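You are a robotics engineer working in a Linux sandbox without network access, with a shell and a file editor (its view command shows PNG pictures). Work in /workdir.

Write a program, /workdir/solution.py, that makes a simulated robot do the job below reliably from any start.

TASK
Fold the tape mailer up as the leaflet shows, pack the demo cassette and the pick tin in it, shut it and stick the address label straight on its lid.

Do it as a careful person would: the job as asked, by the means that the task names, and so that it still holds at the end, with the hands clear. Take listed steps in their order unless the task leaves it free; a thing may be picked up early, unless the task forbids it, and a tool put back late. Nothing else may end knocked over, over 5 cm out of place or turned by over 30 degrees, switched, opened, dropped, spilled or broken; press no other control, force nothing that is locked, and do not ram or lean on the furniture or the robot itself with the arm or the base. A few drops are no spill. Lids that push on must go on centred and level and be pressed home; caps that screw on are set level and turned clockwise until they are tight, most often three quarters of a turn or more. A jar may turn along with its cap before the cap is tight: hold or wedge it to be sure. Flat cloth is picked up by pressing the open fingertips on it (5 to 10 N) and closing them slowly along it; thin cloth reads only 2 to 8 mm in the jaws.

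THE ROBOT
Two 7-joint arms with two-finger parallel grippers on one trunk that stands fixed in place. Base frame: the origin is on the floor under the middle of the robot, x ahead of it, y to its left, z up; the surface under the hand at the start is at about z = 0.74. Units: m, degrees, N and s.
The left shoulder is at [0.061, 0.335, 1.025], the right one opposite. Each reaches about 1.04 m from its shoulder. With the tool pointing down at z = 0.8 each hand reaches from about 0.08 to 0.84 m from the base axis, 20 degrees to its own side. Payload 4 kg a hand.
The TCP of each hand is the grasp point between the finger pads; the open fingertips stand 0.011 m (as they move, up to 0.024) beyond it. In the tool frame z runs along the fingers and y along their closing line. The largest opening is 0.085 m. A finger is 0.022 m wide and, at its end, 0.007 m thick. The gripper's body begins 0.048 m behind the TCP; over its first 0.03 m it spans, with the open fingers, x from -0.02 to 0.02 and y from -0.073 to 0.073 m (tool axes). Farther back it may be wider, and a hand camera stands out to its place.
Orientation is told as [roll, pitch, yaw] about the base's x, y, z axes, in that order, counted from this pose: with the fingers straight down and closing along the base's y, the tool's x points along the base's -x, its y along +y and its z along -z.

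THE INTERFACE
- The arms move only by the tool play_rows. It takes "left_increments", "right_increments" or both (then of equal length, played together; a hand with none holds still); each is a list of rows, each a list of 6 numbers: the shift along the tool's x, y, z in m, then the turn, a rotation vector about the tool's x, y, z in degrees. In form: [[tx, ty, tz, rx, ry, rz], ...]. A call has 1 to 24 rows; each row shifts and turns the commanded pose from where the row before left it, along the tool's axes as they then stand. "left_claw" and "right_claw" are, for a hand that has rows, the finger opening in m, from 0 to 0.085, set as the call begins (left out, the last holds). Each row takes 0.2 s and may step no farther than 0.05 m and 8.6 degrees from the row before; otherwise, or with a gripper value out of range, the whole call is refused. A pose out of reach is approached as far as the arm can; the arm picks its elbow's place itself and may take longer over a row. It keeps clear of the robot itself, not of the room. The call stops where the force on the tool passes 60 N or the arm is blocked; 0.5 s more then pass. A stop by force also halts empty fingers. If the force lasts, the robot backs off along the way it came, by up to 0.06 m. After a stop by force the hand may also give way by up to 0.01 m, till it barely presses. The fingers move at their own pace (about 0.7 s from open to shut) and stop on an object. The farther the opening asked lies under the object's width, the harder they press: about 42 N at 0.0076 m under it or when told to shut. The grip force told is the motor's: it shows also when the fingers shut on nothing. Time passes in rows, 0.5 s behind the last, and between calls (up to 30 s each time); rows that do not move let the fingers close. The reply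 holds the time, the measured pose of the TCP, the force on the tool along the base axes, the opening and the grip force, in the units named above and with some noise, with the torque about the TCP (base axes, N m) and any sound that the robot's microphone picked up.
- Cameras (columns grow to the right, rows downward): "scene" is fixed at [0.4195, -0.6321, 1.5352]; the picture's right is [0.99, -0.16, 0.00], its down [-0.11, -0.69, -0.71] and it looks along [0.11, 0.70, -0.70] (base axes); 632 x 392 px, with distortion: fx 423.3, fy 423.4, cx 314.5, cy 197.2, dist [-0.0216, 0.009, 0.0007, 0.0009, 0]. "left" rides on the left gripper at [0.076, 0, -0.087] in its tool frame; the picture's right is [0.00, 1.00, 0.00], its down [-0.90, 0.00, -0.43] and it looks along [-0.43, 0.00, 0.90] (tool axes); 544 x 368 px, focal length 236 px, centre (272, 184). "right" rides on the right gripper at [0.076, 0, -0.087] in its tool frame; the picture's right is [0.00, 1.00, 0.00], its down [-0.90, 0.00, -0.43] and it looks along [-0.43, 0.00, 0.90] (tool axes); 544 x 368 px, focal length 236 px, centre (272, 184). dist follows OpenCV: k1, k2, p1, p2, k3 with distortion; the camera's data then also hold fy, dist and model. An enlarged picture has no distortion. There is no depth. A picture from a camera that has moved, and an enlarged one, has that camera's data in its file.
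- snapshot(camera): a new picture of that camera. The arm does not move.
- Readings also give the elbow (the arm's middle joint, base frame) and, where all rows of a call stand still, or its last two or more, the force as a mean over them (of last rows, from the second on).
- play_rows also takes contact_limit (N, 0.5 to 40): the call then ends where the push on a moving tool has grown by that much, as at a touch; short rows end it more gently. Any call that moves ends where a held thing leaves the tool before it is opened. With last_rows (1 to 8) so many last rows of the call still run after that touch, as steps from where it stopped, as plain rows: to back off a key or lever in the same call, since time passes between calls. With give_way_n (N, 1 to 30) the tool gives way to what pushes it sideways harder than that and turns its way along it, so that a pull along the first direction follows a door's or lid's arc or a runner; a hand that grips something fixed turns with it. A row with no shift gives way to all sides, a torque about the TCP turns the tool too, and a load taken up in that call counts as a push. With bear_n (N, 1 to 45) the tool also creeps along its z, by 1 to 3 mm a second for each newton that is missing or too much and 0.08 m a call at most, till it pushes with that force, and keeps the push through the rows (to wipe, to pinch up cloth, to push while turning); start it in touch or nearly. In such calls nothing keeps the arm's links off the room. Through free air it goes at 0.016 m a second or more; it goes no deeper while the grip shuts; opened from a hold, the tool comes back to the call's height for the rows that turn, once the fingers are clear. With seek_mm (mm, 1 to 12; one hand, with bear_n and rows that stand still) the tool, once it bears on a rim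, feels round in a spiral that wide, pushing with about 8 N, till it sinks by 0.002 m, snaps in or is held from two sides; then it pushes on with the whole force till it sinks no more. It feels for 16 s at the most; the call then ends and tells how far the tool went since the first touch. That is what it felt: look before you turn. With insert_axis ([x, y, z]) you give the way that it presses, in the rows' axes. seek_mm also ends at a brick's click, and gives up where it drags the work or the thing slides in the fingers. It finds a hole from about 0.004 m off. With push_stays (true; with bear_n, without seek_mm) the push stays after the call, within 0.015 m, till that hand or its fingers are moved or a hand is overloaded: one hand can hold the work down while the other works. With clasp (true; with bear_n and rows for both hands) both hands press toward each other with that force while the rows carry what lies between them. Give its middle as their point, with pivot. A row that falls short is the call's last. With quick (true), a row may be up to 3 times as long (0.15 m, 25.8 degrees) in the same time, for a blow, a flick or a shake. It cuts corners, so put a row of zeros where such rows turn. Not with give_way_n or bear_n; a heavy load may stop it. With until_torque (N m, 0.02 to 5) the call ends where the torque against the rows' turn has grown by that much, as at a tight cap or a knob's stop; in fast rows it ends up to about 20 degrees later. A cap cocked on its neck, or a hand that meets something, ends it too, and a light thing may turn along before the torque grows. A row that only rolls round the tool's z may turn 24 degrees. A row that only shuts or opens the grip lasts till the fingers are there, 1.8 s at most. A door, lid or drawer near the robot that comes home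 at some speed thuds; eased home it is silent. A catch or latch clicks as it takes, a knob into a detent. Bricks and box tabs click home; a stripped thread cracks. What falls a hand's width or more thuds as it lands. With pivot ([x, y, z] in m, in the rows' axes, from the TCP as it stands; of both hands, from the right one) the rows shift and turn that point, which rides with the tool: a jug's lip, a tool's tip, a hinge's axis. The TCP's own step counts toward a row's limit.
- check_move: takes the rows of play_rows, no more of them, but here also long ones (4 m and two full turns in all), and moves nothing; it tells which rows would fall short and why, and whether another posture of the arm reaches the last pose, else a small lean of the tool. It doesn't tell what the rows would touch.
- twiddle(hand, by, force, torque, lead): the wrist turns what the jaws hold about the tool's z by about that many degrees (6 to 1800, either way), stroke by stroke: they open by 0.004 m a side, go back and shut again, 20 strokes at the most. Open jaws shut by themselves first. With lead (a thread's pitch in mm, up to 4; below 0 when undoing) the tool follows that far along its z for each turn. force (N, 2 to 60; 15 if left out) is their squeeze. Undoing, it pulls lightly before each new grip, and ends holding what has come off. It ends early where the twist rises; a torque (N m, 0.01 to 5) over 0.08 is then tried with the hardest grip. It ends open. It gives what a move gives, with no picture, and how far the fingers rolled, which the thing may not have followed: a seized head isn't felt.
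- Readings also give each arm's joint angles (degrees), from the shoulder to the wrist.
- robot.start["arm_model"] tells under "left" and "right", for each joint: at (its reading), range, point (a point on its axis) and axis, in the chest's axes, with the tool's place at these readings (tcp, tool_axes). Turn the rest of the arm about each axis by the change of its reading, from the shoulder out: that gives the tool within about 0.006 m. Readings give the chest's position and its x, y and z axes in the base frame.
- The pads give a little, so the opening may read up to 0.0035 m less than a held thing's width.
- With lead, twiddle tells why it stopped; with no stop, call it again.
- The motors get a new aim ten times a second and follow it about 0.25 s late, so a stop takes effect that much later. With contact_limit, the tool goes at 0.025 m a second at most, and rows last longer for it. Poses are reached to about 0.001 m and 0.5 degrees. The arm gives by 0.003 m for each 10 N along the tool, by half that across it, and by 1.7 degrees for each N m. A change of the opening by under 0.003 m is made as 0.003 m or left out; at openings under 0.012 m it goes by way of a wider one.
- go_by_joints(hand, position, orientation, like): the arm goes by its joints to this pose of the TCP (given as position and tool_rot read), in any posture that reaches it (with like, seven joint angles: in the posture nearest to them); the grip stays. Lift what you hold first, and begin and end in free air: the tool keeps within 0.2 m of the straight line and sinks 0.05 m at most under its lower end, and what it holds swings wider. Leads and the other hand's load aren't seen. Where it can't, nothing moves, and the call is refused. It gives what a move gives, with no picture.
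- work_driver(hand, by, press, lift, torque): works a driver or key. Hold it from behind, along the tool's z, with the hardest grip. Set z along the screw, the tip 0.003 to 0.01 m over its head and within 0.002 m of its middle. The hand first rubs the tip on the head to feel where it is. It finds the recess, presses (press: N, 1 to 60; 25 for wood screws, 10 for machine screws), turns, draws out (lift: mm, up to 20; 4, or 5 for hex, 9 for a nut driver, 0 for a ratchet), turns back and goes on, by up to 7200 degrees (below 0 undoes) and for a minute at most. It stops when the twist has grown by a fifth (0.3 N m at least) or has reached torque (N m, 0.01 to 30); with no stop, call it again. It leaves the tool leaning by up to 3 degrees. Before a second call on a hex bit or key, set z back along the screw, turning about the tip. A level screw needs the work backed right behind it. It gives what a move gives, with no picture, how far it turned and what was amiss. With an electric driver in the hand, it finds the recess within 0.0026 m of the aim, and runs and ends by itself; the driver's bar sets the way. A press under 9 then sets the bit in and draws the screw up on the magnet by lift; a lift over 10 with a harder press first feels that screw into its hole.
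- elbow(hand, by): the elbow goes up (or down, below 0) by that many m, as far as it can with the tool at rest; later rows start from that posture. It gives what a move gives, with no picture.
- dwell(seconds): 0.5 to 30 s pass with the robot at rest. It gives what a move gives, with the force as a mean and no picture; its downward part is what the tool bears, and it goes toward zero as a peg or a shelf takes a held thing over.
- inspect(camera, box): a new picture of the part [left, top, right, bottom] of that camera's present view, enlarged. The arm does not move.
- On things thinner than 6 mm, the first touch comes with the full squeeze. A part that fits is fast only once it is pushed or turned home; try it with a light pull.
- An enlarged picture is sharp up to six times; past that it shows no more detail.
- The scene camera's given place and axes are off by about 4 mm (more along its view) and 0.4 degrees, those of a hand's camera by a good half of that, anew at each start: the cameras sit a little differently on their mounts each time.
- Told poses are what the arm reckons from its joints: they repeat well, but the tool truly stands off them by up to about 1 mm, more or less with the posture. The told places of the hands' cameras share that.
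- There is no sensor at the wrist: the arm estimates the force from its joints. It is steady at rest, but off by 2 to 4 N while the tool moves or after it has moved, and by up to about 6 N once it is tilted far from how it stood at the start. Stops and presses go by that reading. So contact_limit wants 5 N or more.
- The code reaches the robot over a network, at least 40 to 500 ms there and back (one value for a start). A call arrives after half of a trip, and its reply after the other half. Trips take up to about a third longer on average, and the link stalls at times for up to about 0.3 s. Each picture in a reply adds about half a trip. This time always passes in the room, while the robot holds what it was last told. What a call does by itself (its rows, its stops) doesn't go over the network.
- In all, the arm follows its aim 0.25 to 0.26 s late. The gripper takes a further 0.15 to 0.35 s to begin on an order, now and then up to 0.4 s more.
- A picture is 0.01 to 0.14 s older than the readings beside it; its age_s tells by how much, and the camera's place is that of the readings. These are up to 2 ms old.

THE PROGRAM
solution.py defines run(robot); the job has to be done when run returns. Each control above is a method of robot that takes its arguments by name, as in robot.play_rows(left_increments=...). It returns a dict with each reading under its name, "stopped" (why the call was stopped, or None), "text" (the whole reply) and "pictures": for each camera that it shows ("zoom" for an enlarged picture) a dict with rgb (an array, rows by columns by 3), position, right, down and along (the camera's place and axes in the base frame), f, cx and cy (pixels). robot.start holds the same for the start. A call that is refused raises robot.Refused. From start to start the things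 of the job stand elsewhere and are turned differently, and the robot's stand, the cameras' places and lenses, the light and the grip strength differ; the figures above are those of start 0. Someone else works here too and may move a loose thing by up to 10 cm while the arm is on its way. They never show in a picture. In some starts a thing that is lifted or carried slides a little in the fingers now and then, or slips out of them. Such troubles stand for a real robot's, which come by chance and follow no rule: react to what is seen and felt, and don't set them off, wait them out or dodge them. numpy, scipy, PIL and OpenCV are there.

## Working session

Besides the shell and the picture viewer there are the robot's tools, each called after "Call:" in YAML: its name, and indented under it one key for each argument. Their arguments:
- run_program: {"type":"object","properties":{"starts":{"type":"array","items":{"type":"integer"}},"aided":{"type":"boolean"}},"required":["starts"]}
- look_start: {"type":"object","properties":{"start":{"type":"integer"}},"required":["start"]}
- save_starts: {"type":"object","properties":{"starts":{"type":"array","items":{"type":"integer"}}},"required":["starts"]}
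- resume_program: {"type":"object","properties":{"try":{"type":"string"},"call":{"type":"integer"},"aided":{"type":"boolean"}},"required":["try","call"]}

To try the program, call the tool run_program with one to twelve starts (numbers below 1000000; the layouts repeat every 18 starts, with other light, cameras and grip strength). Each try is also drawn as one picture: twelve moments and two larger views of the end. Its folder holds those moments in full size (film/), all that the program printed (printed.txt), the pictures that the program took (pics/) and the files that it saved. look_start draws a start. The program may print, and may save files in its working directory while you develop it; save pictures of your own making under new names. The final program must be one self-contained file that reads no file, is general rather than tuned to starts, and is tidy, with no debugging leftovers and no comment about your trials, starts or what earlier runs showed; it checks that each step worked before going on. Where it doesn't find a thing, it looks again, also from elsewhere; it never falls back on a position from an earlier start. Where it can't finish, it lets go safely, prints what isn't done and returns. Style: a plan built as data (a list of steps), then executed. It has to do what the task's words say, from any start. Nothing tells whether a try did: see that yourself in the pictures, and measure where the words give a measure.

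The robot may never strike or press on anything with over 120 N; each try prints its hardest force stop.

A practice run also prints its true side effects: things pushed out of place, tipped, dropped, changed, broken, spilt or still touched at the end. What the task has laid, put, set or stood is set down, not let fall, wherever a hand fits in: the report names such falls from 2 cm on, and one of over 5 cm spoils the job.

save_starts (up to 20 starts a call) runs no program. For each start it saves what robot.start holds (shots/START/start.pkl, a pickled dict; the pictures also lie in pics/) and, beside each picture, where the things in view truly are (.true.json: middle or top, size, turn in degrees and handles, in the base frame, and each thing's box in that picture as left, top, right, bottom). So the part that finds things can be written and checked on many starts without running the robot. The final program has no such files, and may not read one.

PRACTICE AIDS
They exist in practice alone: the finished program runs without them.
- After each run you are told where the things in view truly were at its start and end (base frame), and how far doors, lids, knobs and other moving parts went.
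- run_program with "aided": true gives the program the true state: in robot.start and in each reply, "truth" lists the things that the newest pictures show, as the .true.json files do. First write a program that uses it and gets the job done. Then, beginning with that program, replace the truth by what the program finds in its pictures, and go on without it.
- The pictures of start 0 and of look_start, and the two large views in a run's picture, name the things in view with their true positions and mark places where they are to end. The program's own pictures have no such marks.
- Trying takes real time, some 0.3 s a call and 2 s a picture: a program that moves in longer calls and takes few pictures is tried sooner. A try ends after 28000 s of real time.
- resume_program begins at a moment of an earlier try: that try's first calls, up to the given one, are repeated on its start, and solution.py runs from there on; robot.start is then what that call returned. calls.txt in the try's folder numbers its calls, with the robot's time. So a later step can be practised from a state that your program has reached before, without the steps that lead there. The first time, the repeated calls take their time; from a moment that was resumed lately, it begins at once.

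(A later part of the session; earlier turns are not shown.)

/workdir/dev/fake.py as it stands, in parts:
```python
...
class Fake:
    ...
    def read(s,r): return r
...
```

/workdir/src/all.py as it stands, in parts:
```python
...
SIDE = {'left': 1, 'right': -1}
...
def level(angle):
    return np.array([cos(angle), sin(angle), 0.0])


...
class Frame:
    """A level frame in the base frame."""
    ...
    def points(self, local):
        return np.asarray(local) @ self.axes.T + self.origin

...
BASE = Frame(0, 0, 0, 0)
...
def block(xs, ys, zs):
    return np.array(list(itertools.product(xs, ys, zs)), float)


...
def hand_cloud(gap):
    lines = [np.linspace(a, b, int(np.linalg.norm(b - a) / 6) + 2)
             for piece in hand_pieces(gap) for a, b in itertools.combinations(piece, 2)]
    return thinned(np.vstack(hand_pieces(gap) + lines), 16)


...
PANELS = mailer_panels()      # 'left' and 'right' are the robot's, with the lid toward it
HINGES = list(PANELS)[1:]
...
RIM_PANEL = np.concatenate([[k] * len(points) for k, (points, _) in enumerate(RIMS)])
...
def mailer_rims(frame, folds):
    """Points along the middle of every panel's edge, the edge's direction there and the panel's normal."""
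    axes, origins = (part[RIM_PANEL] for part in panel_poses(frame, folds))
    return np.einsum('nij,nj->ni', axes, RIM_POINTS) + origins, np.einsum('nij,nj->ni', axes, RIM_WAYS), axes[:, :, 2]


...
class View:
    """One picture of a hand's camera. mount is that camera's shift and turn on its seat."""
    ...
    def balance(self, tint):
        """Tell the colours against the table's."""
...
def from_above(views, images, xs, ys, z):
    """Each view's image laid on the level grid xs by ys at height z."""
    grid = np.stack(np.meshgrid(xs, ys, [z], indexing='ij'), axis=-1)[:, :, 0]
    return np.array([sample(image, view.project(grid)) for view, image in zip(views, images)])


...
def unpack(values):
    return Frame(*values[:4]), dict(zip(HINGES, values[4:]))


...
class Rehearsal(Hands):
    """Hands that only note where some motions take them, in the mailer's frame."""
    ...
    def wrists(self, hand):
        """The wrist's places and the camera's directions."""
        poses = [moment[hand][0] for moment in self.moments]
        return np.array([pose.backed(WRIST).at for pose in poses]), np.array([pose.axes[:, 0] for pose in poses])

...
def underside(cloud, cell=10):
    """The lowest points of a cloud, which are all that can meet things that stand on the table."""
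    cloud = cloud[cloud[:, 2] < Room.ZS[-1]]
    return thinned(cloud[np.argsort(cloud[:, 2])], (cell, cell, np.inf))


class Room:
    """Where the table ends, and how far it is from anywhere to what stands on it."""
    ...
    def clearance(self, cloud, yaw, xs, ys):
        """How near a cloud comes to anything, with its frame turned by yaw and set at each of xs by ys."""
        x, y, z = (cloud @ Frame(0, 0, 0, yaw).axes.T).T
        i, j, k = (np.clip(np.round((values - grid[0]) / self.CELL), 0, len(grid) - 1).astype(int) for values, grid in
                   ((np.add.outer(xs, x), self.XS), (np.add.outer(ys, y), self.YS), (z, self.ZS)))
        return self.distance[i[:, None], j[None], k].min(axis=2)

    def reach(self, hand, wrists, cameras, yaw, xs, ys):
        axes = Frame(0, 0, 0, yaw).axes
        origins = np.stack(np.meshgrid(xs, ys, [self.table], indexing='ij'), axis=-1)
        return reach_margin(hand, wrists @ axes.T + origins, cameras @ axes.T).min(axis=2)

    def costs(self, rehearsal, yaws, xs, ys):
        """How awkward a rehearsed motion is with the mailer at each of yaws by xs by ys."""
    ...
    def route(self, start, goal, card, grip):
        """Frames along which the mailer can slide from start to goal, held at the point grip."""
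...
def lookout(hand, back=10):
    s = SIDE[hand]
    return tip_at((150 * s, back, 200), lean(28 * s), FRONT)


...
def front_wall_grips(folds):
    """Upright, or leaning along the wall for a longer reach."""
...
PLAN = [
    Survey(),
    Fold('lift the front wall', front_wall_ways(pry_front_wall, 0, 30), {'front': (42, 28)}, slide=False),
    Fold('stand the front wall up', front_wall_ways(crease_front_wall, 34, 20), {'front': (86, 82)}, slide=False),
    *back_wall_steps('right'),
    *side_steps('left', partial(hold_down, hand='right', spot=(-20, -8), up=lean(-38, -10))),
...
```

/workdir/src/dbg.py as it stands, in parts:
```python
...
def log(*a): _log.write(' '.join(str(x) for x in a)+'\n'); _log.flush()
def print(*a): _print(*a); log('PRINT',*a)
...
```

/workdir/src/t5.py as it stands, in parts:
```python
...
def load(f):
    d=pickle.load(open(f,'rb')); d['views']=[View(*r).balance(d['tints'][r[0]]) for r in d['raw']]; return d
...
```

```bash
cd /workdir; python3 -c "
import pickle,glob,numpy as np
for n in sorted(int(p.split('/')[1]) for p in glob.glob('shots/*/start.pkl')):
  s=pickle.load(open('shots/%d/start.pkl'%n,'rb'))
  print(n,*(np.round(s[h+'_joint angles']).astype(int).tolist() for h in('left','right')))
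"; head -4 runs/093_start53/joints.txt; dev/J 093_start52 0 66 R
```

```text
0 [6, 37, 45, 75, -26, 78, -143] [34, 30, -6, 79, 3, 71, 139]
1 [-3, 19, -21, 81, 7, 81, 162] [-28, 34, -64, 92, 32, 74, 139]
2 [7, 19, 43, 88, -13, 78, -142] [46, 22, 0, 80, 0, 78, 134]
3 [-2, 15, -32, 89, 8, 78, 148] [-10, 31, -47, 78, 22, 80, 144]
4 [-14, 25, -45, 79, 18, 83, 150] [-34, 32, -74, 82, 31, 89, 142]
5 [25, 18, 52, 89, -15, 79, -151] [49, 21, 2, 73, -1, 86, 134]
6 [-35, 30, -67, 91, 28, 78, 145] [2, 35, -39, 74, 22, 79, 140]
7 [6, 20, 34, 78, -11, 84, -153] [42, 19, -4, 85, 1, 76, 135]
8 [-45, 24, 2, 81, -1, 75, -133] [-10, 18, -46, 87, 13, 81, 144]
9 [-31, 37, -57, 82, 31, 78, 153] [18, 22, -21, 76, 8, 83, 141]
10 [21, 15, 44, 86, -10, 84, -156] [42, 21, -3, 90, 1, 68, 134]
11 [-39, 28, -70, 88, 26, 82, 147] [18, 23, -23, 74, 9, 85, 140]
12 [-31, 26, -59, 89, 23, 78, 149] [-14, 32, -52, 80, 25, 80, 142]
13 [29, 27, 47, 85, -20, 77, -160] [-16, 32, -54, 83, 26, 78, 142]
14 [-35, 25, -65, 83, 23, 86, 150] [-1, 32, -38, 76, 20, 79, 143]
15 [-16, 30, -47, 88, 22, 72, 146] [0, 34, -40, 76, 22, 78, 141]
16 [31, 23, 49, 89, -18, 76, -160] [45, 19, 1, 77, 0, 84, 136]
17 [-40, 41, -68, 84, 38, 80, 150] [0, 20, -40, 81, 13, 84, 141]
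18 [21, 28, 65, 83, -26, 85, -136] [9, 37, -33, 72, 20, 76, 139]
19 [-5, 28, -37, 79, 17, 78, 148] [-10, 17, -46, 85, 12, 83, 144]
20 [-6, 16, 31, 82, -8, 84, -143] [45, 23, -2, 86, 1, 71, 133]
21 [-5, 33, -41, 83, 22, 72, 142] [-23, 30, -58, 85, 26, 79, 144]
22 [3, 27, -26, 77, 12, 78, 151] [-26, 33, -56, 85, 28, 77, 148]
23 [7, 27, 43, 86, -18, 75, -142] [47, 21, 0, 77, 0, 82, 133]
24 [25, 24, 57, 78, -20, 88, -150] [21, 27, -21, 83, 10, 72, 137]
25 [-2, 31, 44, 76, -22, 81, -135] [31, 30, -10, 79, 5, 72, 138]
26 [-18, 24, -42, 90, 17, 72, 154] [2, 32, -36, 76, 19, 78, 143]
27 [137, -45, 81, 89, 45, 98, 128] [-1, 32, -38, 77, 19, 77, 144]
28 [27, 26, 52, 84, -21, 80, -154] [4, 33, -35, 70, 18, 82, 142]
29 [-41, 30, -72, 93, 29, 78, 145] [9, 23, -32, 82, 12, 78, 139]
30 [-29, 34, -71, 83, 32, 86, 139] [-14, 30, -50, 79, 23, 81, 144]
31 [-34, 26, -64, 87, 24, 82, 149] [-2, 20, -41, 82, 13, 83, 141]
32 [-5, 16, -37, 86, 10, 82, 147] [-9, 34, -46, 84, 25, 73, 140]
33 [28, 41, 67, 78, -38, 84, -144] [-6, 20, -44, 86, 14, 79, 141]
34 [15, 16, 33, 88, -9, 78, -162] [45, 19, 1, 80, 0, 82, 136]
35 [30, 34, 66, 87, -31, 80, -142] [20, 24, -20, 75, 8, 83, 140]
1 play_rows views_from 134 -37 76 95 36 95 113 241 501 1364 400 230 1084 -9 8 -29 92 4 81 152 111 -344 1442 400 -230 1084
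4 play_rows views_from 145 -23 105 89 21 86 50 195 409 1416 430 200 1084 3 12 -20 86 4 82 66 148 -331 1436 430 -200 1084
7 play_rows views_from 161 -20 124 84 16 85 -37 195 361 1423 441 170 1084 16 14 -8 83 2 83 -24 160 -306 1433 440 -171 1084
10 play_rows views_from 136 -18 125 92 22 54 -16 159 404 1427 589 330 1082 -2 13 -2 91 0 51 0 152 -338 1435 589 -330 1081
1 views_from  R q6 6 -12 93 1 81 155 e105 -331 1443 t400 -230 1084
4 views_from  R q15 12 -5 86 1 82 70 e142 -314 1437 t430 -200 1084
7 views_from  R q27 14 5 84 -1 82 -22 e151 -290 1434 t440 -170 1084
10 views_from  R q9 13 12 91 -4 52 4 e154 -321 1435 t590 -331 1081
13 views_from  R q17 24 -2 99 -33 52 0 e228 -284 1408 t475 -45 962
19 hover  R q46 32 -10 94 16 47 41 e217 -174 1383 t395 64 895
22 pry  R q48 40 -8 99 20 34 37 e245 -132 1346 t396 64 804
29 pry_front_  R q46 32 -11 94 16 48 41 e218 -176 1383 t395 63 896
32 views_from  R q16 25 -3 98 -33 52 1 e232 -288 1406 t477 -48 961
35 views_from  R q18 16 -6 112 -35 45 1 e173 -300 1429 t396 -47 961
41 hover  R q45 32 -12 94 17 48 40 e223 -177 1381 t396 64 895
44 crease_fro  R q56 40 -1 109 30 22 22 e218 -107 1345 t372 55 776
45 crease_fro  R q41 48 -12 87 24 39 40 e296 -129 1309 t475 85 793
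47 crease_fro  R q45 32 -12 96 23 43 35 e220 -177 1383 t413 67 894
50 views_from  R q14 25 -6 98 -31 52 -1 e235 -293 1406 t478 -48 961
53 views_from  R q15 16 -9 112 -34 45 0 e176 -304 1428 t397 -46 960
56 slide  R q13 12 3 101 -1 67 -9 e146 -316 1436 t431 -260 1005
63 views_from  R q13 25 -8 98 -30 51 -2 e235 -296 1406 t476 -45 961
66 views_from  R q14 17 -11 112 -33 45 -1 e179 -307 1428 t398 -46 961
```

```bash
cd /workdir; cat src/t11.py; grep -v "give\|ARMS" runs/092_start46/log.txt | sed -n 1,34p | cut -c1-170
```

```text
import sys,pickle
exec(open('/workdir/src/all.py').read())
ims=[]
for run in sys.argv[1:]:
    r=pickle.load(open('/workdir/runs/%s/room.pkl'%run,'rb')); d=r['distance'].astype(np.float32)
    h=(d<0).sum(axis=2)*6.
    im=cv2.applyColorMap(np.clip(h*2,0,255).astype(np.uint8),cv2.COLORMAP_JET); im[h==0]=230
    im[int(r['edge']/6)]=0
    im=np.ascontiguousarray(im[30:175,45:235][::-1,::-1]); im=cv2.resize(im,None,fx=3,fy=3,interpolation=0)
    for x in range(300,1001,100): cv2.putText(im,str(x),(2,int((174-x/6)*3)+4),0,.35,(0,0,0))
    for y in range(-500,601,100): cv2.putText(im,str(y),(int((234-(y+810)/6)*3)-10,430),0,.35,(0,0,0))
    cv2.putText(im,run,(200,410),0,.5,(0,0,0)); ims.append(im)
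if len(ims)%2: ims.append(ims[0]*0)
cv2.imwrite('/tmp/a.png',np.vstack([np.hstack(ims[i:i+2]) for i in range(0,len(ims),2)]))
STEP 0 find the things on the table call 0 t=0/0
  find#1 pick tin 0.31 [653.9 481.2 769.2] 74 err [2.8 2.  0.2] -1.0
  find#2 cassette 0.45 [590.3 501.5 821.2] 74 err [ 5.  -1.   0.2] -0.8
  find#3 address label 0.69 [ 629.9 -231.4  816. ] 105 err [-0.4  0.2 -0. ] 0.1
  survey#4 c15 q0.95 (611 83 -29) err [0.5 0.7] -0.0 
  edge 453.0 table 740.2
STEP 1 lift the front wall call 15 t=18/46
  play c15 cost 0.07
   hold l F [ 0.7 -0.4 29.6] aim off [ -9.1  -0.8 -19.5]
  glance#5 c21 q0.92 (611 83 -29) err [0.9 0.6] -0.1 
  look#6 c37 q0.91 (611 84 -29) err [0.9 0.5] 0.2 front=36/38
STEP 2 stand the front wall up call 37 t=57/137
  play c37 cost 0.07
   hold l F [ 1.3 -0.1 19.7] aim off [ -6.1  -0.8 -13.3]
  glance#7 c43 q0.76 (611 84 -29) err [1.4 0.6] 0.1 
  look#8 c55 q0.87 (613 86 -27) err [0.1 0.4] -0.3 front=83/83 LfrontE=0/-7 RfrontE=-0/-7
STEP 3 lift the back wall call 55 t=90/211
  slide to [736.  -84.  740.2] 90.0
   width right 2.8
  look#9 c64 q0.78 (765 -56 35) err [ 0.5 -0.3] 0.1 front=83/67 RfrontE=-0/2
   width right 2.8
  look#10 c72 q0.81 (763 -55 39) err [ 0.1 -0.2] -0.3 front=83/70
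   width right 2.8
  look#11 c80 q0.80 (760 -56 44) err [ 0.2 -0.1] -0.4 front=83/?
   width right 2.8
  look#12 c88 q0.79 (757 -56 48) err [0.2 0.2] -0.2 front=83/?
PRINT lift the back wall: the mailer could not be slid into place
  look#13 c94 q0.89 (757 -56 48) err [ 0.2 -0.1] -0.2 front=72/? back=0/-0 lid=-0/0 tuck=-0/0
  slide to [736.  -84.  740.2] 90.0
   width right 2.8
  look#14 c102 q0.86 (760 -57 47) err [ 0.3 -0.7] 0.2 front=72/71
   width right 2.8
  look#15 c110 q0.87 (760 -57 47) err [-0.2 -0.3] 0.5 front=72/72
   width right 2.8
```

View /workdir/runs/092_start46/film.png

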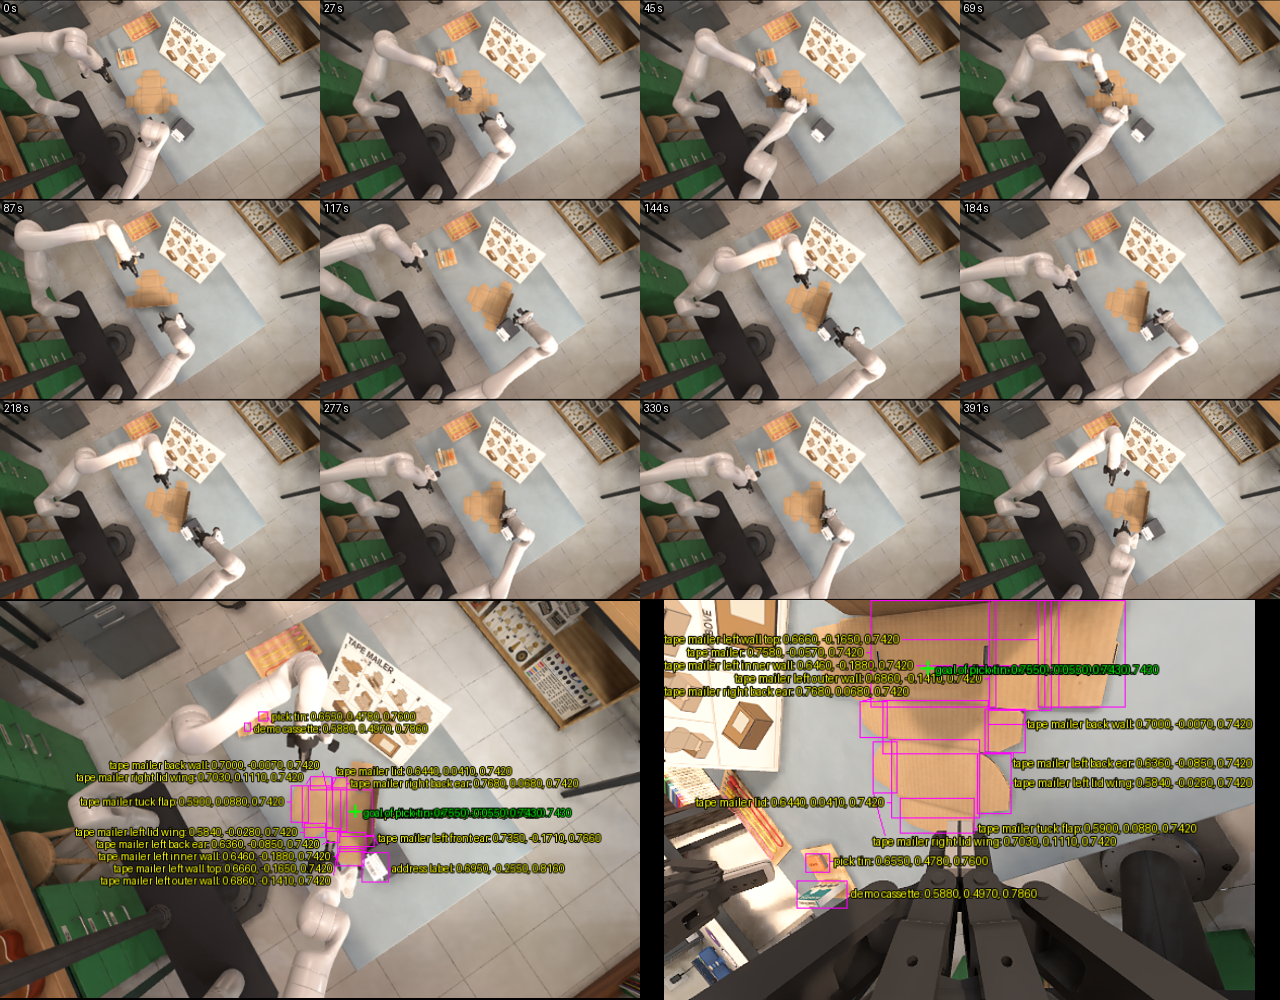

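```bash
cd /workdir/src; ls -d ../runs/*_start10 ../runs/*_start28 ../runs/*_start46 | while read d; do ls $d/room.pkl 2>/dev/null; done; python3 t11.py 092_start46 092_start60; cat > t19.py <<'P'
import sys,pickle
exec(open('/workdir/src/all.py').read())
np.set_printoptions(precision=2,suppress=True,linewidth=220)
run,k=sys.argv[1],int(sys.argv[2])
st=pickle.load(open('/workdir/runs/%s/state%02d.pkl'%(run,k),'rb'))
room=Room.__new__(Room); room.__dict__.update(pickle.load(open('/workdir/runs/%s/room.pkl'%run,'rb'))); room.distance=room.distance.astype(np.float32)
mailer,folds=unpack(st['values'])
step=PLAN[k]; reh=Rehearsal(step.ways[0],folds,{h:lookout(h) for h in SIDE})
yaws=np.arange(26,155,8); xs=np.arange(400,820,12); ys=np.arange(-300,400,12)
C=room.costs(reh,yaws,xs,ys)
def parts(yaw,x,y):
    hands=reh.swept; footing=np.vstack([hands[hands[:,2]<5],block((-85,85),(-50,50),[0])])
    return 'hands %.0f card %.0f edge %.0f'%(room.clearance(hands,yaw,[x],[y]).item(),room.clearance(reh.card,yaw,[x],[y]).item(),(footing@level(-yaw)).min()+x-room.edge),'reach',*('%.0f'%room.reach(h,*reh.wrists(h),yaw,[x],[y]).item() for h in SIDE)
for yaw,c in zip(yaws,C):
    i,j=np.unravel_index(c.argmin(),c.shape); print(yaw,xs[i],ys[j],'%.2f'%c.min(),*parts(yaw,xs[i],ys[j]))
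P
python3 t19.py 092_start46 3
```

```text
../runs/092_start46/room.pkl
26 592 84 18.21 hands 108 card 100 edge 6 reach -136 -76
34 628 96 18.13 hands 94 card 100 edge 11 reach -144 -74
42 652 96 18.98 hands 81 card 102 edge 7 reach -139 -87
50 676 132 18.43 hands 61 card 75 edge 7 reach -131 -86
58 700 72 16.90 hands 65 card 24 edge 12 reach -116 -83
66 712 -180 13.05 hands 45 card -3 edge 9 reach -112 2
74 724 -96 8.72 hands 85 card -3 edge 10 reach -60 13
82 724 -48 5.39 hands 89 card -3 edge 5 reach -8 24
90 736 -84 3.07 hands 69 card -3 edge 14 reach 26 29
98 736 -36 4.27 hands 68 card -3 edge 17 reach 78 -8
106 724 84 4.91 hands 91 card 24 edge 13 reach 132 -47
114 712 48 6.66 hands 68 card 19 edge 14 reach 187 -71
122 688 48 8.29 hands 53 card 19 edge 8 reach 166 -87
130 664 60 9.73 hands 50 card 19 edge 6 reach 123 -104
138 640 72 10.59 hands 45 card 19 edge 8 reach 70 -119
146 616 -156 10.98 hands 63 card -3 edge 14 reach 126 -100
154 580 -192 10.27 hands 66 card -3 edge 10 reach 80 -87ls: cannot access '../runs/*_start10': No such file or directory
ls: cannot access '../runs/*_start28': No such file or directory
```

View /tmp/a.png

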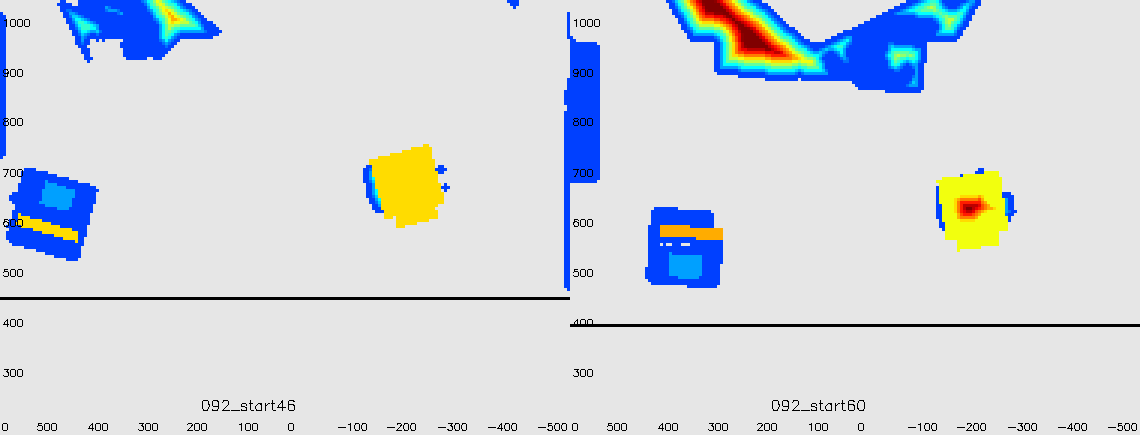

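```bash
cd /workdir/src; python3 t19.py 092_start60 3; grep -v "give\|ARMS" ../runs/092_start60/log.txt | sed -n 1,40p | cut -c1-150; for l in $(seq 0 17); do for d in $(ls -d ../runs/0[89]*_start* | sort -r); do n=${d##*start}; if [ $((n%18)) = $l ] && [ -f $d/room.pkl ] && [ -f $d/state01.pkl ]; then echo -n "$l:$(basename $d) "; break; fi; done; done
```

```text
26 544 12 15.18 hands 46 card 39 edge 12 reach -102 -74
34 580 24 15.21 hands 35 card 39 edge 17 reach -105 -75
42 604 48 15.66 hands 19 card 27 edge 13 reach -94 -87
50 628 48 14.84 hands 27 card 39 edge 13 reach -82 -90
58 640 60 13.82 hands 24 card 22 edge 6 reach -56 -90
66 664 -192 10.11 hands 34 card -3 edge 15 reach -69 -6
74 676 -120 5.45 hands 54 card -3 edge 16 reach -16 8
82 688 72 2.24 hands 41 card 9 edge 23 reach 25 -4
90 688 72 1.87 hands 43 card 9 edge 20 reach 72 -1
98 676 84 1.60 hands 22 card 21 edge 11 reach 130 5
106 676 72 2.07 hands 10 card 15 edge 19 reach 181 1
114 664 24 4.46 hands 16 card 3 edge 20 reach 162 -22
122 640 48 6.08 hands 3 card 14 edge 14 reach 121 -41
130 616 -96 7.02 hands 40 card -3 edge 12 reach 113 -43
138 592 72 7.19 hands 31 card 19 edge 14 reach 22 -75
146 556 -156 7.31 hands 76 card -3 edge 8 reach 86 -42
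154 532 -192 6.67 hands 91 card -3 edge 16 reach 64 -41
STEP 0 find the things on the table call 0 t=0/0
  find#1 pick tin 0.51 [514.3 365.9 770. ] 84 err [ 0.1 -2.3 -0. ] -0.6
  find#2 cassette 0.53 [582.1 355.4 822. ] 85 err [-4.5 -1.5  0. ] -0.1
  find#3 address label 0.70 [ 581.9 -217.1  815.8] 99 err [ 0.9  0.  -0.2] -0.3
  survey#4 c15 q0.89 (625 95 -91) err [-0.8  0.8] -0.6 
  edge 399.0 table 741.0
STEP 1 lift the front wall call 15 t=15/43
  play c15 cost 1.46
   hold r F [ 1.   1.1 26.9] aim off [  7.7  -8.6 -26.3]
  glance#5 c21 q0.85 (625 93 -91) err [1.1 0.8] -0.6 
  look#6 c37 q0.85 (625 95 -91) err [-0.8  1. ] 0.3 front=40/38
STEP 2 stand the front wall up call 37 t=48/132
  play c37 cost 1.46
   hold l F [-0.3 -0.  20.5] aim off [ -2.7  -4.9 -16. ]
  glance#7 c43 q0.78 (625 95 -91) err [-1.4  0.9] 0.2 
  look#8 c55 q0.76 (625 95 -91) err [-0.9  1.2] 0.4 front=84/84 LfrontE=-1/-10 RfrontE=-1/-10
STEP 3 lift the back wall call 55 t=78/208
  slide to [676.  84. 741.] 98.0
   width left 3.2
  look#9 c64 q0.92 (675 87 98) err [ 0.6 -1.5] -0.1 front=83/? LfrontE=-0/-10 RfrontE=-1/-10
  play c64 cost 1.85
   hold l F [ 0.3  0.6 29.4] aim off [  5.3   6.3 -18. ]
  glance#10 c70 q0.79 (675 87 98) err [ 0.6 -0.9] 0.1 
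   width right 3.2
   hold l F [-0.7 -1.4 18.1] aim off [  2.2   7.5 -15.7]
  look#11 c94 q0.84 (676 87 99) err [-0. -1.] -0.3 front=83/? back=35/? lid=-1/1 tuck=23/21 LfrontE=-0/-10 RfrontE=-1/-10
STEP 4 stand the back wall up call 94 t=148/387
  slide to [520.  84. 741.] 122.0
   width left 2.9
  look#12 c102 q0.82 (520 86 122) err [ 0.4 -1. ] 0.2 front=83/? back=34/? LfrontE=-0/-10 RfrontE=-1/-10
  play c102 cost 0.32
   hold l F [-0.3 -0.3 18.9] aim off [  3.7   2.1 -10.4]
  look#13 c117 q0.75 (525 89 124) err [-0.  -1.2] -0.5 front=82/? back=83/? lid=2/1 tuck=26/25 LfrontE=0/-10 LbackE=-1/-9 RfrontE=-1/-10 RbackE=-2/-9
STEP 5 turn the left ears in call 117 t=198/490
  slide to [472.  12. 741.] 90.0
   width left 2.9
  look#14 c125 q0.74 (473 12 90) err [ 0.4 -1.4] 0.4 front=83/? back=81/? LfrontE=0/-10 LbackE=-1/-9 RfrontE=-1/-10 RbackE=-2/-9
  play c125 cost 0.35
   hold r F [ 0.3 -0.4 20. ] aim off [ -4.1   5.  -17.3]
  glance#15 c130 q0.62 (473 13 90) err [ 0.9 -1.4] 0.4 LfrontE=0/-10 RfrontE=-1/-10 RbackE=-2/-9
0:092_start54 1:089_start37 2:084_start38 3:092_start57 4:089_start40 5:084_start41 6:092_start60 7:093_start61 8:084_start44 9:092_start45 10:092_start46 11:092_start47 12:092_start48 13:084_start49 14:092_start50 15:092_start51 16:093_start52 17:093_start53 
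```

View /workdir/runs/092_start60/film.png

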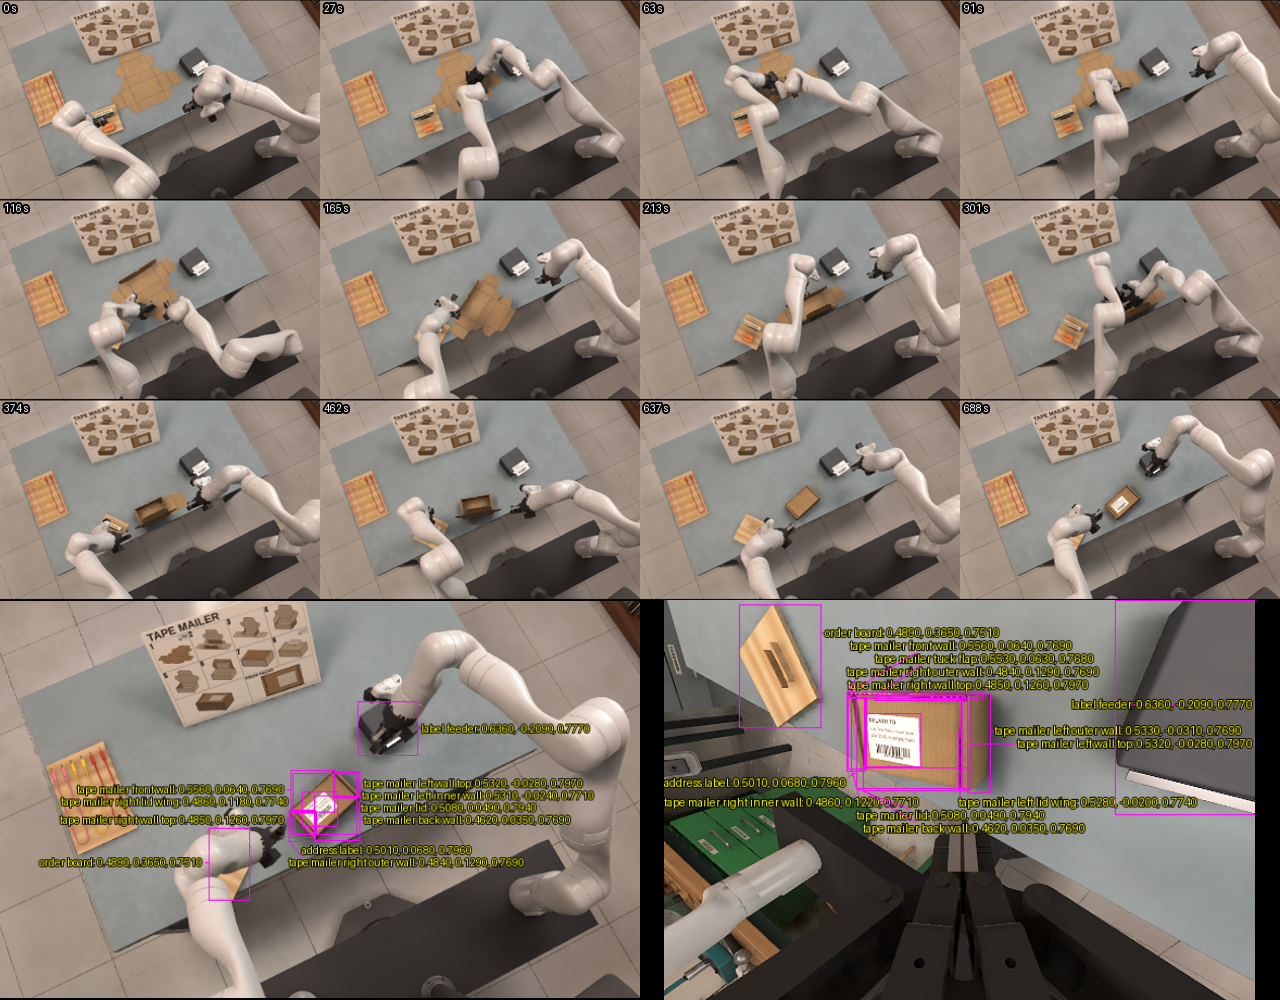

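```bash
cd /workdir/runs/092_start60; python3 - <<'P'
import pickle,glob,numpy as np
for f in sorted(glob.glob('look*.pkl'))[:14]:
    d=pickle.load(open(f,'rb')); t=d['truth']
    print(f,[(n,np.round(np.array(t[n]['centre'][:2])*1000).tolist(),round(t[n]['yaw'])) for n in('order board','demo cassette','pick tin') if n in t])
P
grep find# log.txt
cd /workdir/src; cat > t20.py <<'P'
# draw a slide's route over the room map: t20.py run k gx gy gyaw
import sys,pickle
exec(open('/workdir/src/all.py').read())
run,k=sys.argv[1],int(sys.argv[2])
st=pickle.load(open('/workdir/runs/%s/state%02d.pkl'%(run,k),'rb'))
room=Room.__new__(Room); room.__dict__.update(pickle.load(open('/workdir/runs/%s/room.pkl'%run,'rb'))); room.distance=room.distance.astype(np.float32)
mailer,folds=unpack(st['values']); goal=Frame(*map(float,sys.argv[3:5]),room.table,float(sys.argv[5]))
held=front_wall_grips(folds)[0].way_in[-1]
cloud=underside(np.vstack([mailer_rims(BASE,folds)[0],hand_cloud(0)@held.axes.T+held.at]),14)
path=room.route(mailer,goal,cloud,held.at)
h=(room.distance<0).sum(axis=2)*6.
im=cv2.applyColorMap(np.clip(h*2,0,255).astype(np.uint8),cv2.COLORMAP_JET); im[h==0]=230; im[int(room.edge/6)]=0
im=cv2.resize(np.ascontiguousarray(im[30:175,45:235][::-1,::-1]),None,fx=5,fy=5,interpolation=0)
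for i,f in enumerate(path):
    print('(%.0f %.0f %.0f %.0f)'%(*f.origin[:2],f.yaw,room.clearance(cloud,f.yaw,[f.origin[0]],[f.origin[1]]).item()),end=' ')
    for p in f.points(cloud): cv2.circle(im,(int((234.5-(p[1]+810)/6)*5),int((174.5-p[0]/6)*5)),1,(0,int(200*i/len(path)),200-int(200*i/len(path))),-1)
cv2.imwrite('/tmp/a.png',im)
P
python3 t20.py 092_start60 3 676 84 98
```

```text
look004.pkl [('order board', [552.0, 363.0], -95), ('demo cassette', [581.0, 360.0], -95), ('pick tin', [512.0, 366.0], -95)]
look005.pkl [('demo cassette', [582.0, 360.0], -95), ('pick tin', [512.0, 366.0], -95)]
look006.pkl [('order board', [552.0, 363.0], -95), ('demo cassette', [582.0, 361.0], -95), ('pick tin', [512.0, 366.0], -95)]
look007.pkl [('demo cassette', [582.0, 361.0], -95), ('pick tin', [512.0, 366.0], -95)]
look008.pkl [('order board', [552.0, 363.0], -95), ('demo cassette', [582.0, 361.0], -95), ('pick tin', [512.0, 366.0], -95)]
look009.pkl [('demo cassette', [508.0, 335.0], -141), ('pick tin', [462.0, 386.0], -140)]
look010.pkl [('demo cassette', [508.0, 335.0], -141), ('pick tin', [462.0, 386.0], -140)]
look011.pkl [('demo cassette', [508.0, 335.0], -141), ('pick tin', [462.0, 386.0], -140)]
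look012.pkl [('demo cassette', [502.0, 338.0], -145), ('pick tin', [460.0, 393.0], -145)]
look013.pkl [('demo cassette', [502.0, 338.0], -145), ('pick tin', [460.0, 393.0], -145)]
look014.pkl [('demo cassette', [509.0, 342.0], -141), ('pick tin', [464.0, 393.0], -140)]
look015.pkl [('demo cassette', [509.0, 342.0], -141), ('pick tin', [464.0, 393.0], -140)]
look016.pkl [('demo cassette', [509.0, 342.0], -141), ('pick tin', [464.0, 393.0], -140)]
look017.pkl [('demo cassette', [509.0, 342.0], -141), ('pick tin', [464.0, 393.0], -140)]
  find#1 pick tin 0.51 [514.3 365.9 770. ] 84 err [ 0.1 -2.3 -0. ] -0.6
  find#2 cassette 0.53 [582.1 355.4 822. ] 85 err [-4.5 -1.5  0. ] -0.1
  find#3 address label 0.70 [ 581.9 -217.1  815.8] 99 err [ 0.9  0.  -0.2] -0.3
  find#25 cassette 0.41 [515.9 346.1 822. ] 38 err [ 8.  -1.1  1. ] -1.0
  find#27 pick tin 0.70 [466.7 393.2 770. ] 41 err [ 2.2 -1.6  1. ] 0.6
  find#39 address label 0.88 [ 582.3 -217.6  817.1] 99 err [ 0.4 -0.3  1.1] -0.2
(625 95 269 3) (624 86 275 9) (621 82 280 15) (618 80 286 15) (614 80 292 15) (612 79 298 21) (610 76 304 28) (610 71 309 35) (610 63 315 45) (610 55 320 51) (610 46 326 48) (610 38 331 48) (610 29 336 45) (609 20 341 39) (607 12 347 32) (604 6 352 33) (602 2 358 39) (600 0 364 45) (600 0 370 39) (600 1 376 39) (600 4 382 39) (600 9 387 39) (601 17 393 39) (602 25 398 45) (606 35 403 45) (611 45 408 39) (617 56 412 33) (623 65 417 33) (629 74 422 32) (635 82 427 29) (641 89 432 27) (649 94 437 27) (658 95 442 27) (666 93 447 27) (675 88 452 27) (676 84 458 21) 
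```

View /tmp/a.png

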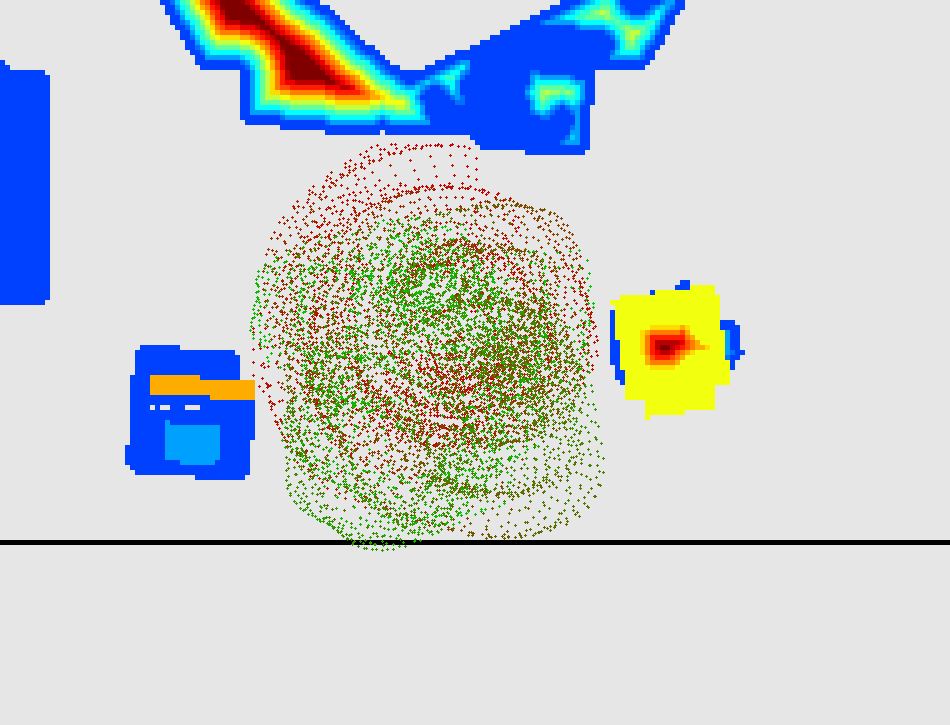

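```bash
cd /workdir/runs/092_start60; ls pics | head -30 | tr '\n' ' '; ls film; python3 - <<'P'
import pickle,numpy as np,cv2
d=pickle.load(open('look004.pkl','rb')); print(d['truth']['order board'])
exec(open('/workdir/src/all.py').read())
views=[View(*r).balance(d['tints'][r[0]]) for r in d['raw']]
xs,ys=np.arange(800,420,-1.),np.arange(480,130,-1.)
out=[]
for k in (2,4,6,8):
    v=views[k]
    out.append(np.stack([from_above([v],[v.colours[c]],xs,ys,746)[0] for c in (2,1,0)],-1))
cv2.imwrite('/tmp/a.png',np.hstack(out))
P
```

```text
000_left.json 000_left.png 000_right.json 000_right.png 000_scene.json 000_scene.png 002_left.json 002_left.png 003_right.json 003_right.png 006_left.json 006_left.png 007_right.json 007_right.png 009_left.json 009_left.png 010_right.json 010_right.png 013_left.json 013_left.png 014_right.json 014_right.png 016_left.json 016_left.png 017_right.json 017_right.png 024_left.json 024_left.png 025_right.json 025_right.png 00_0s.png
01_27s.png
02_63s.png
03_91s.png
04_116s.png
05_165s.png
06_213s.png
07_301s.png
08_374s.png
09_462s.png
10_637s.png
11_688s.png
{'name': 'order board', 'centre': [0.552, 0.363, 0.752], 'size': [0.14, 0.15, 0.023], 'yaw': -95.0, 'tilt': 0, 'foot_top_z': [0.74, 0.764]}[ WARN:0@0.566] global loadsave.cpp:1063 imwrite_ Unsupported depth image for selected encoder is fallbacked to CV_8U.
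```

View /tmp/a.png

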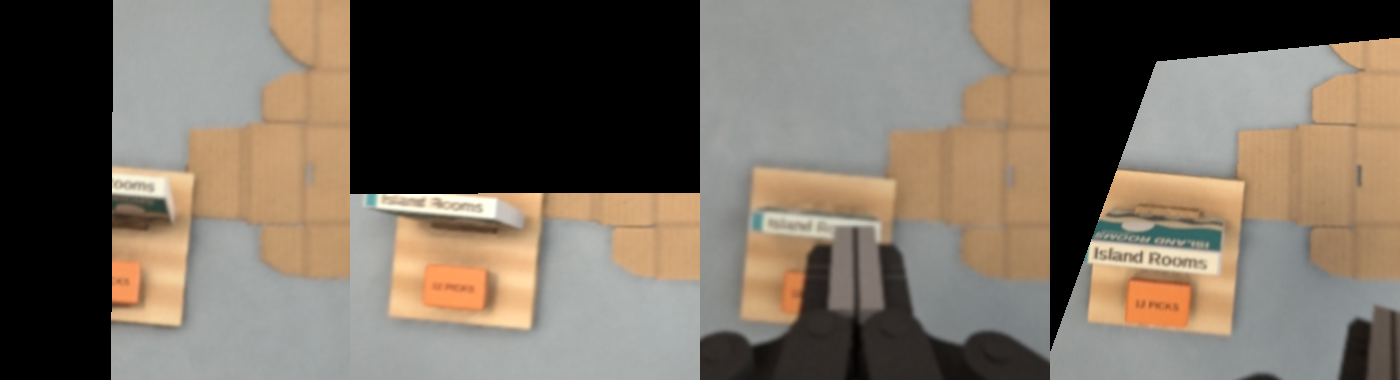

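```bash
cd /workdir; python3 - <<'P'
import pickle,glob,json,numpy as np,cv2
exec(open('/workdir/src/all.py').read())
for n in range(18):
    T={}
    for f in glob.glob('shots/%d/**/*.true.json'%n,recursive=True):
        j=json.load(open(f))
        for t in (j if isinstance(j,list) else j.get('things',[])): T[t['name']]=t
    if not {'order board','tape mailer'}<=set(T): print(n,'missing',list(T)[:3]); continue
    m=T['tape mailer']; fr=Frame(m['centre'][0]*1000,m['centre'][1]*1000,740,m['yaw'])
    pts=mailer_rims(fr,dict.fromkeys(HINGES,0))[0]
    o=''
    for name in('order board','label feeder'):
        if name not in T: continue
        b=T[name]; bf=Frame(b['centre'][0]*1000,b['centre'][1]*1000,740,b['yaw']); l=np.abs(((pts-bf.origin)@bf.axes)[:,:2])-np.array(b['size'][:2])*500
        d=np.where((l<0).all(1),l.max(1),np.linalg.norm(np.maximum(l,0),axis=1))
        o+=' %s %.0f (z %.4f, %s)'%(name,d.min(),b['centre'][2],list(PANELS)[RIM_PANEL[d.argmin()]])
    print(n,m['yaw'],o)
for d in sorted(glob.glob('runs/0[789]*_start*')):
    n=int(d.split('start')[1])
    if n%18 in(2,6,7):
        o=[]
        for f in sorted(glob.glob(d+'/look*.pkl')):
            t=pickle.load(open(f,'rb'))['truth'].get('demo cassette')
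            if t:
                v=(*np.round(np.array(t['centre'][:2])*1000).astype(int).tolist(),round(t['yaw']))
                if not o or max(abs(a-b) for a,b in zip(v,o[-1][1]))>2: o.append((f[-7:-4],v))
            if len(o)>3 or f[-7:-4]>'014': break
        print(d,n%18,o,[l.strip() for l in open(d+'/log.txt') if 'slide to' in l][:1] if glob.glob(d+'/log.txt') else '')
P
```

```text
0 -158.0  order board 15 (z 0.7510, right inner wall)
1 131.0  order board 41 (z 0.7510, left front ear) label feeder 38 (z 0.7770, right wing)
2 -119.0  order board -10 (z 0.7520, right inner wall)
3 -2.0  order board 23 (z 0.7510, tuck) label feeder 193 (z 0.7770, front)
4 -170.0  order board 76 (z 0.7510, front) label feeder 72 (z 0.7770, tuck)
5 -128.0  order board 8 (z 0.7510, right outer wall)
6 -90.0  order board -5 (z 0.7520, right inner wall) label feeder 39 (z 0.7770, left inner wall)
7 -120.0  order board -5 (z 0.7520, right inner wall) label feeder 129 (z 0.7770, left wing)
8 missing ['tape mailer', 'demo cassette', 'tape mailer inside']
9 153.0  order board 59 (z 0.7510, front) label feeder 53 (z 0.7770, tuck)
10 -29.0  order board 77 (z 0.7510, tuck)
11 -59.0  order board 60 (z 0.7510, right inner wall) label feeder 68 (z 0.7770, left inner wall)
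12 -149.0  order board 17 (z 0.7510, right front ear) label feeder 44 (z 0.7770, tuck)
13 -22.0  order board 65 (z 0.7510, right wing) label feeder 23 (z 0.7770, front)
14 -103.0  order board 35 (z 0.7510, right inner wall) label feeder 38 (z 0.7770, left inner wall)
15 -16.0  order board 9 (z 0.7510, tuck)
16 -74.0  order board 12 (z 0.7510, right inner wall)
17 23.0  order board 81 (z 0.7510, tuck)
runs/071_start2 2 [] 
runs/071_start6 6 [] 
runs/071_start7 7 [] 
runs/074_start38 2 [('004', (554, 484, -57)), ('010', (552, 487, -56))] []
runs/076_start38 2 [('004', (554, 484, -57))] []
runs/077_start38 2 [('004', (554, 484, -57))] []
runs/078_start38 2 [('004', (554, 484, -57))] ['slide to [604.  108.  740.1] 106.0']
runs/079_start38 2 [('016', (556, 484, -55))] []
runs/080_start38 2 [('016', (556, 484, -55))] []
runs/081_start38 2 [('016', (556, 484, -55))] []
runs/082_start38 2 [('016', (556, 484, -55))] []
runs/083_start38 2 [('016', (556, 484, -55))] []
runs/084_start38 2 [('004', (554, 484, -57))] ['slide to [604.  108.  740.1] 106.0']
runs/085_start38 2 [('016', (556, 484, -55))] []
runs/086_start38 2 [('016', (556, 484, -55))] []
runs/087_start38 2 [('016', (556, 484, -55))] []
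runs/088_start38 2 [('016', (556, 484, -55))] []
runs/089_start42 6 [('004', (581, 360, -95)), ('013', (583, 364, -93))] ['slide to [676.   84.  739.4] 98.0']
runs/089_start43 7 [('004', (459, 407, 100))] ['slide to [616.   96.  740.6] 106.0']
runs/092_start60 6 [('004', (581, 360, -95)), ('009', (508, 335, -141)), ('012', (502, 338, -145)), ('014', (509, 342, -141))] ['slide to [676.  84. 741.] 98.0']
runs/092_start61 7 [('004', (459, 407, 100))] ['slide to [616.   84.  739.8] 106.0']
runs/093_start61 7 [('004', (459, 407, 100))] ['slide to [616.   96.  739.7] 106.0']
```

```bash
cd /workdir/src; python3 t20.py 089_start42 3 676 84 98 | cut -c1-300; echo; python3 t20.py 084_start38 3 604 108 106 | cut -c1-300; echo; python3 t20.py 093_start61 3 616 96 106 | cut -c1-300; echo; sed -n 56,62p ../runs/092_start60/calls.txt; grep -n "" ../runs/092_start60/log.txt | sed -n 22,32p | cut -c1-150
```

```text
(624 95 269 3) (615 88 265 9) (606 84 260 14) (601 86 254 24) (596 90 249 29) (593 96 243 34) (591 104 238 39) (592 112 232 45) (593 120 227 51) (596 129 222 51) (598 138 217 41) (600 146 211 39) (600 153 206 45) (600 157 200 45) (600 159 194 44) (600 160 188 40) (600 159 182 40) (600 157 176 40) (6

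(472 202 241 10) (470 189 237 22) (473 183 232 34) (477 181 226 51) (484 180 221 72) (492 180 216 94) (500 180 211 93) (509 180 206 87) (517 180 200 81) (523 180 195 79) (527 180 189 75) (529 180 183 75) (530 180 178 81) (530 180 172 77) (531 179 166 75) (533 177 160 75) (537 173 155 76) (543 167 15

(493 165 240 14) (490 161 234 27) (490 160 228 43) (491 160 222 62) (494 160 217 69) (499 160 211 62) (504 160 205 54) (508 160 200 45) (509 160 194 45) (510 160 188 45) (511 160 182 45) (513 160 176 45) (518 160 171 45) (525 159 165 45) (533 158 160 46) (541 155 155 45) (549 149 150 45) (557 142 14

56 85.5 s play_rows
57 89.7 s play_rows
58 91.2 s play_rows
59 96.7 s play_rows
60 99.6 s play_rows
61 102.6 s play_rows
62 106.1 s play_rows
22:   width left 3.2
23:  look#9 c64 q0.92 (675 87 98) err [ 0.6 -1.5] -0.1 front=83/? LfrontE=-0/-10 RfrontE=-1/-10
24:  play c64 cost 1.85
25:   hold l F [ 0.3  0.6 29.4] aim off [  5.3   6.3 -18. ]
26:  glance#10 c70 q0.79 (675 87 98) err [ 0.6 -0.9] 0.1 
27:   give r [-1.3  0.9  2.9]
28:   give r [0.  3.7 1.7]
29:   give r [-0.6  6.8 -1.3]
30:   width right 3.2
31:   hold l F [-0.7 -1.4 18.1] aim off [  2.2   7.5 -15.7]
32:  look#11 c94 q0.84 (676 87 99) err [-0. -1.] -0.3 front=83/? back=35/? lid=-1/1 tuck=23/21 LfrontE=-0/-10 RfrontE=-1/-10
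```

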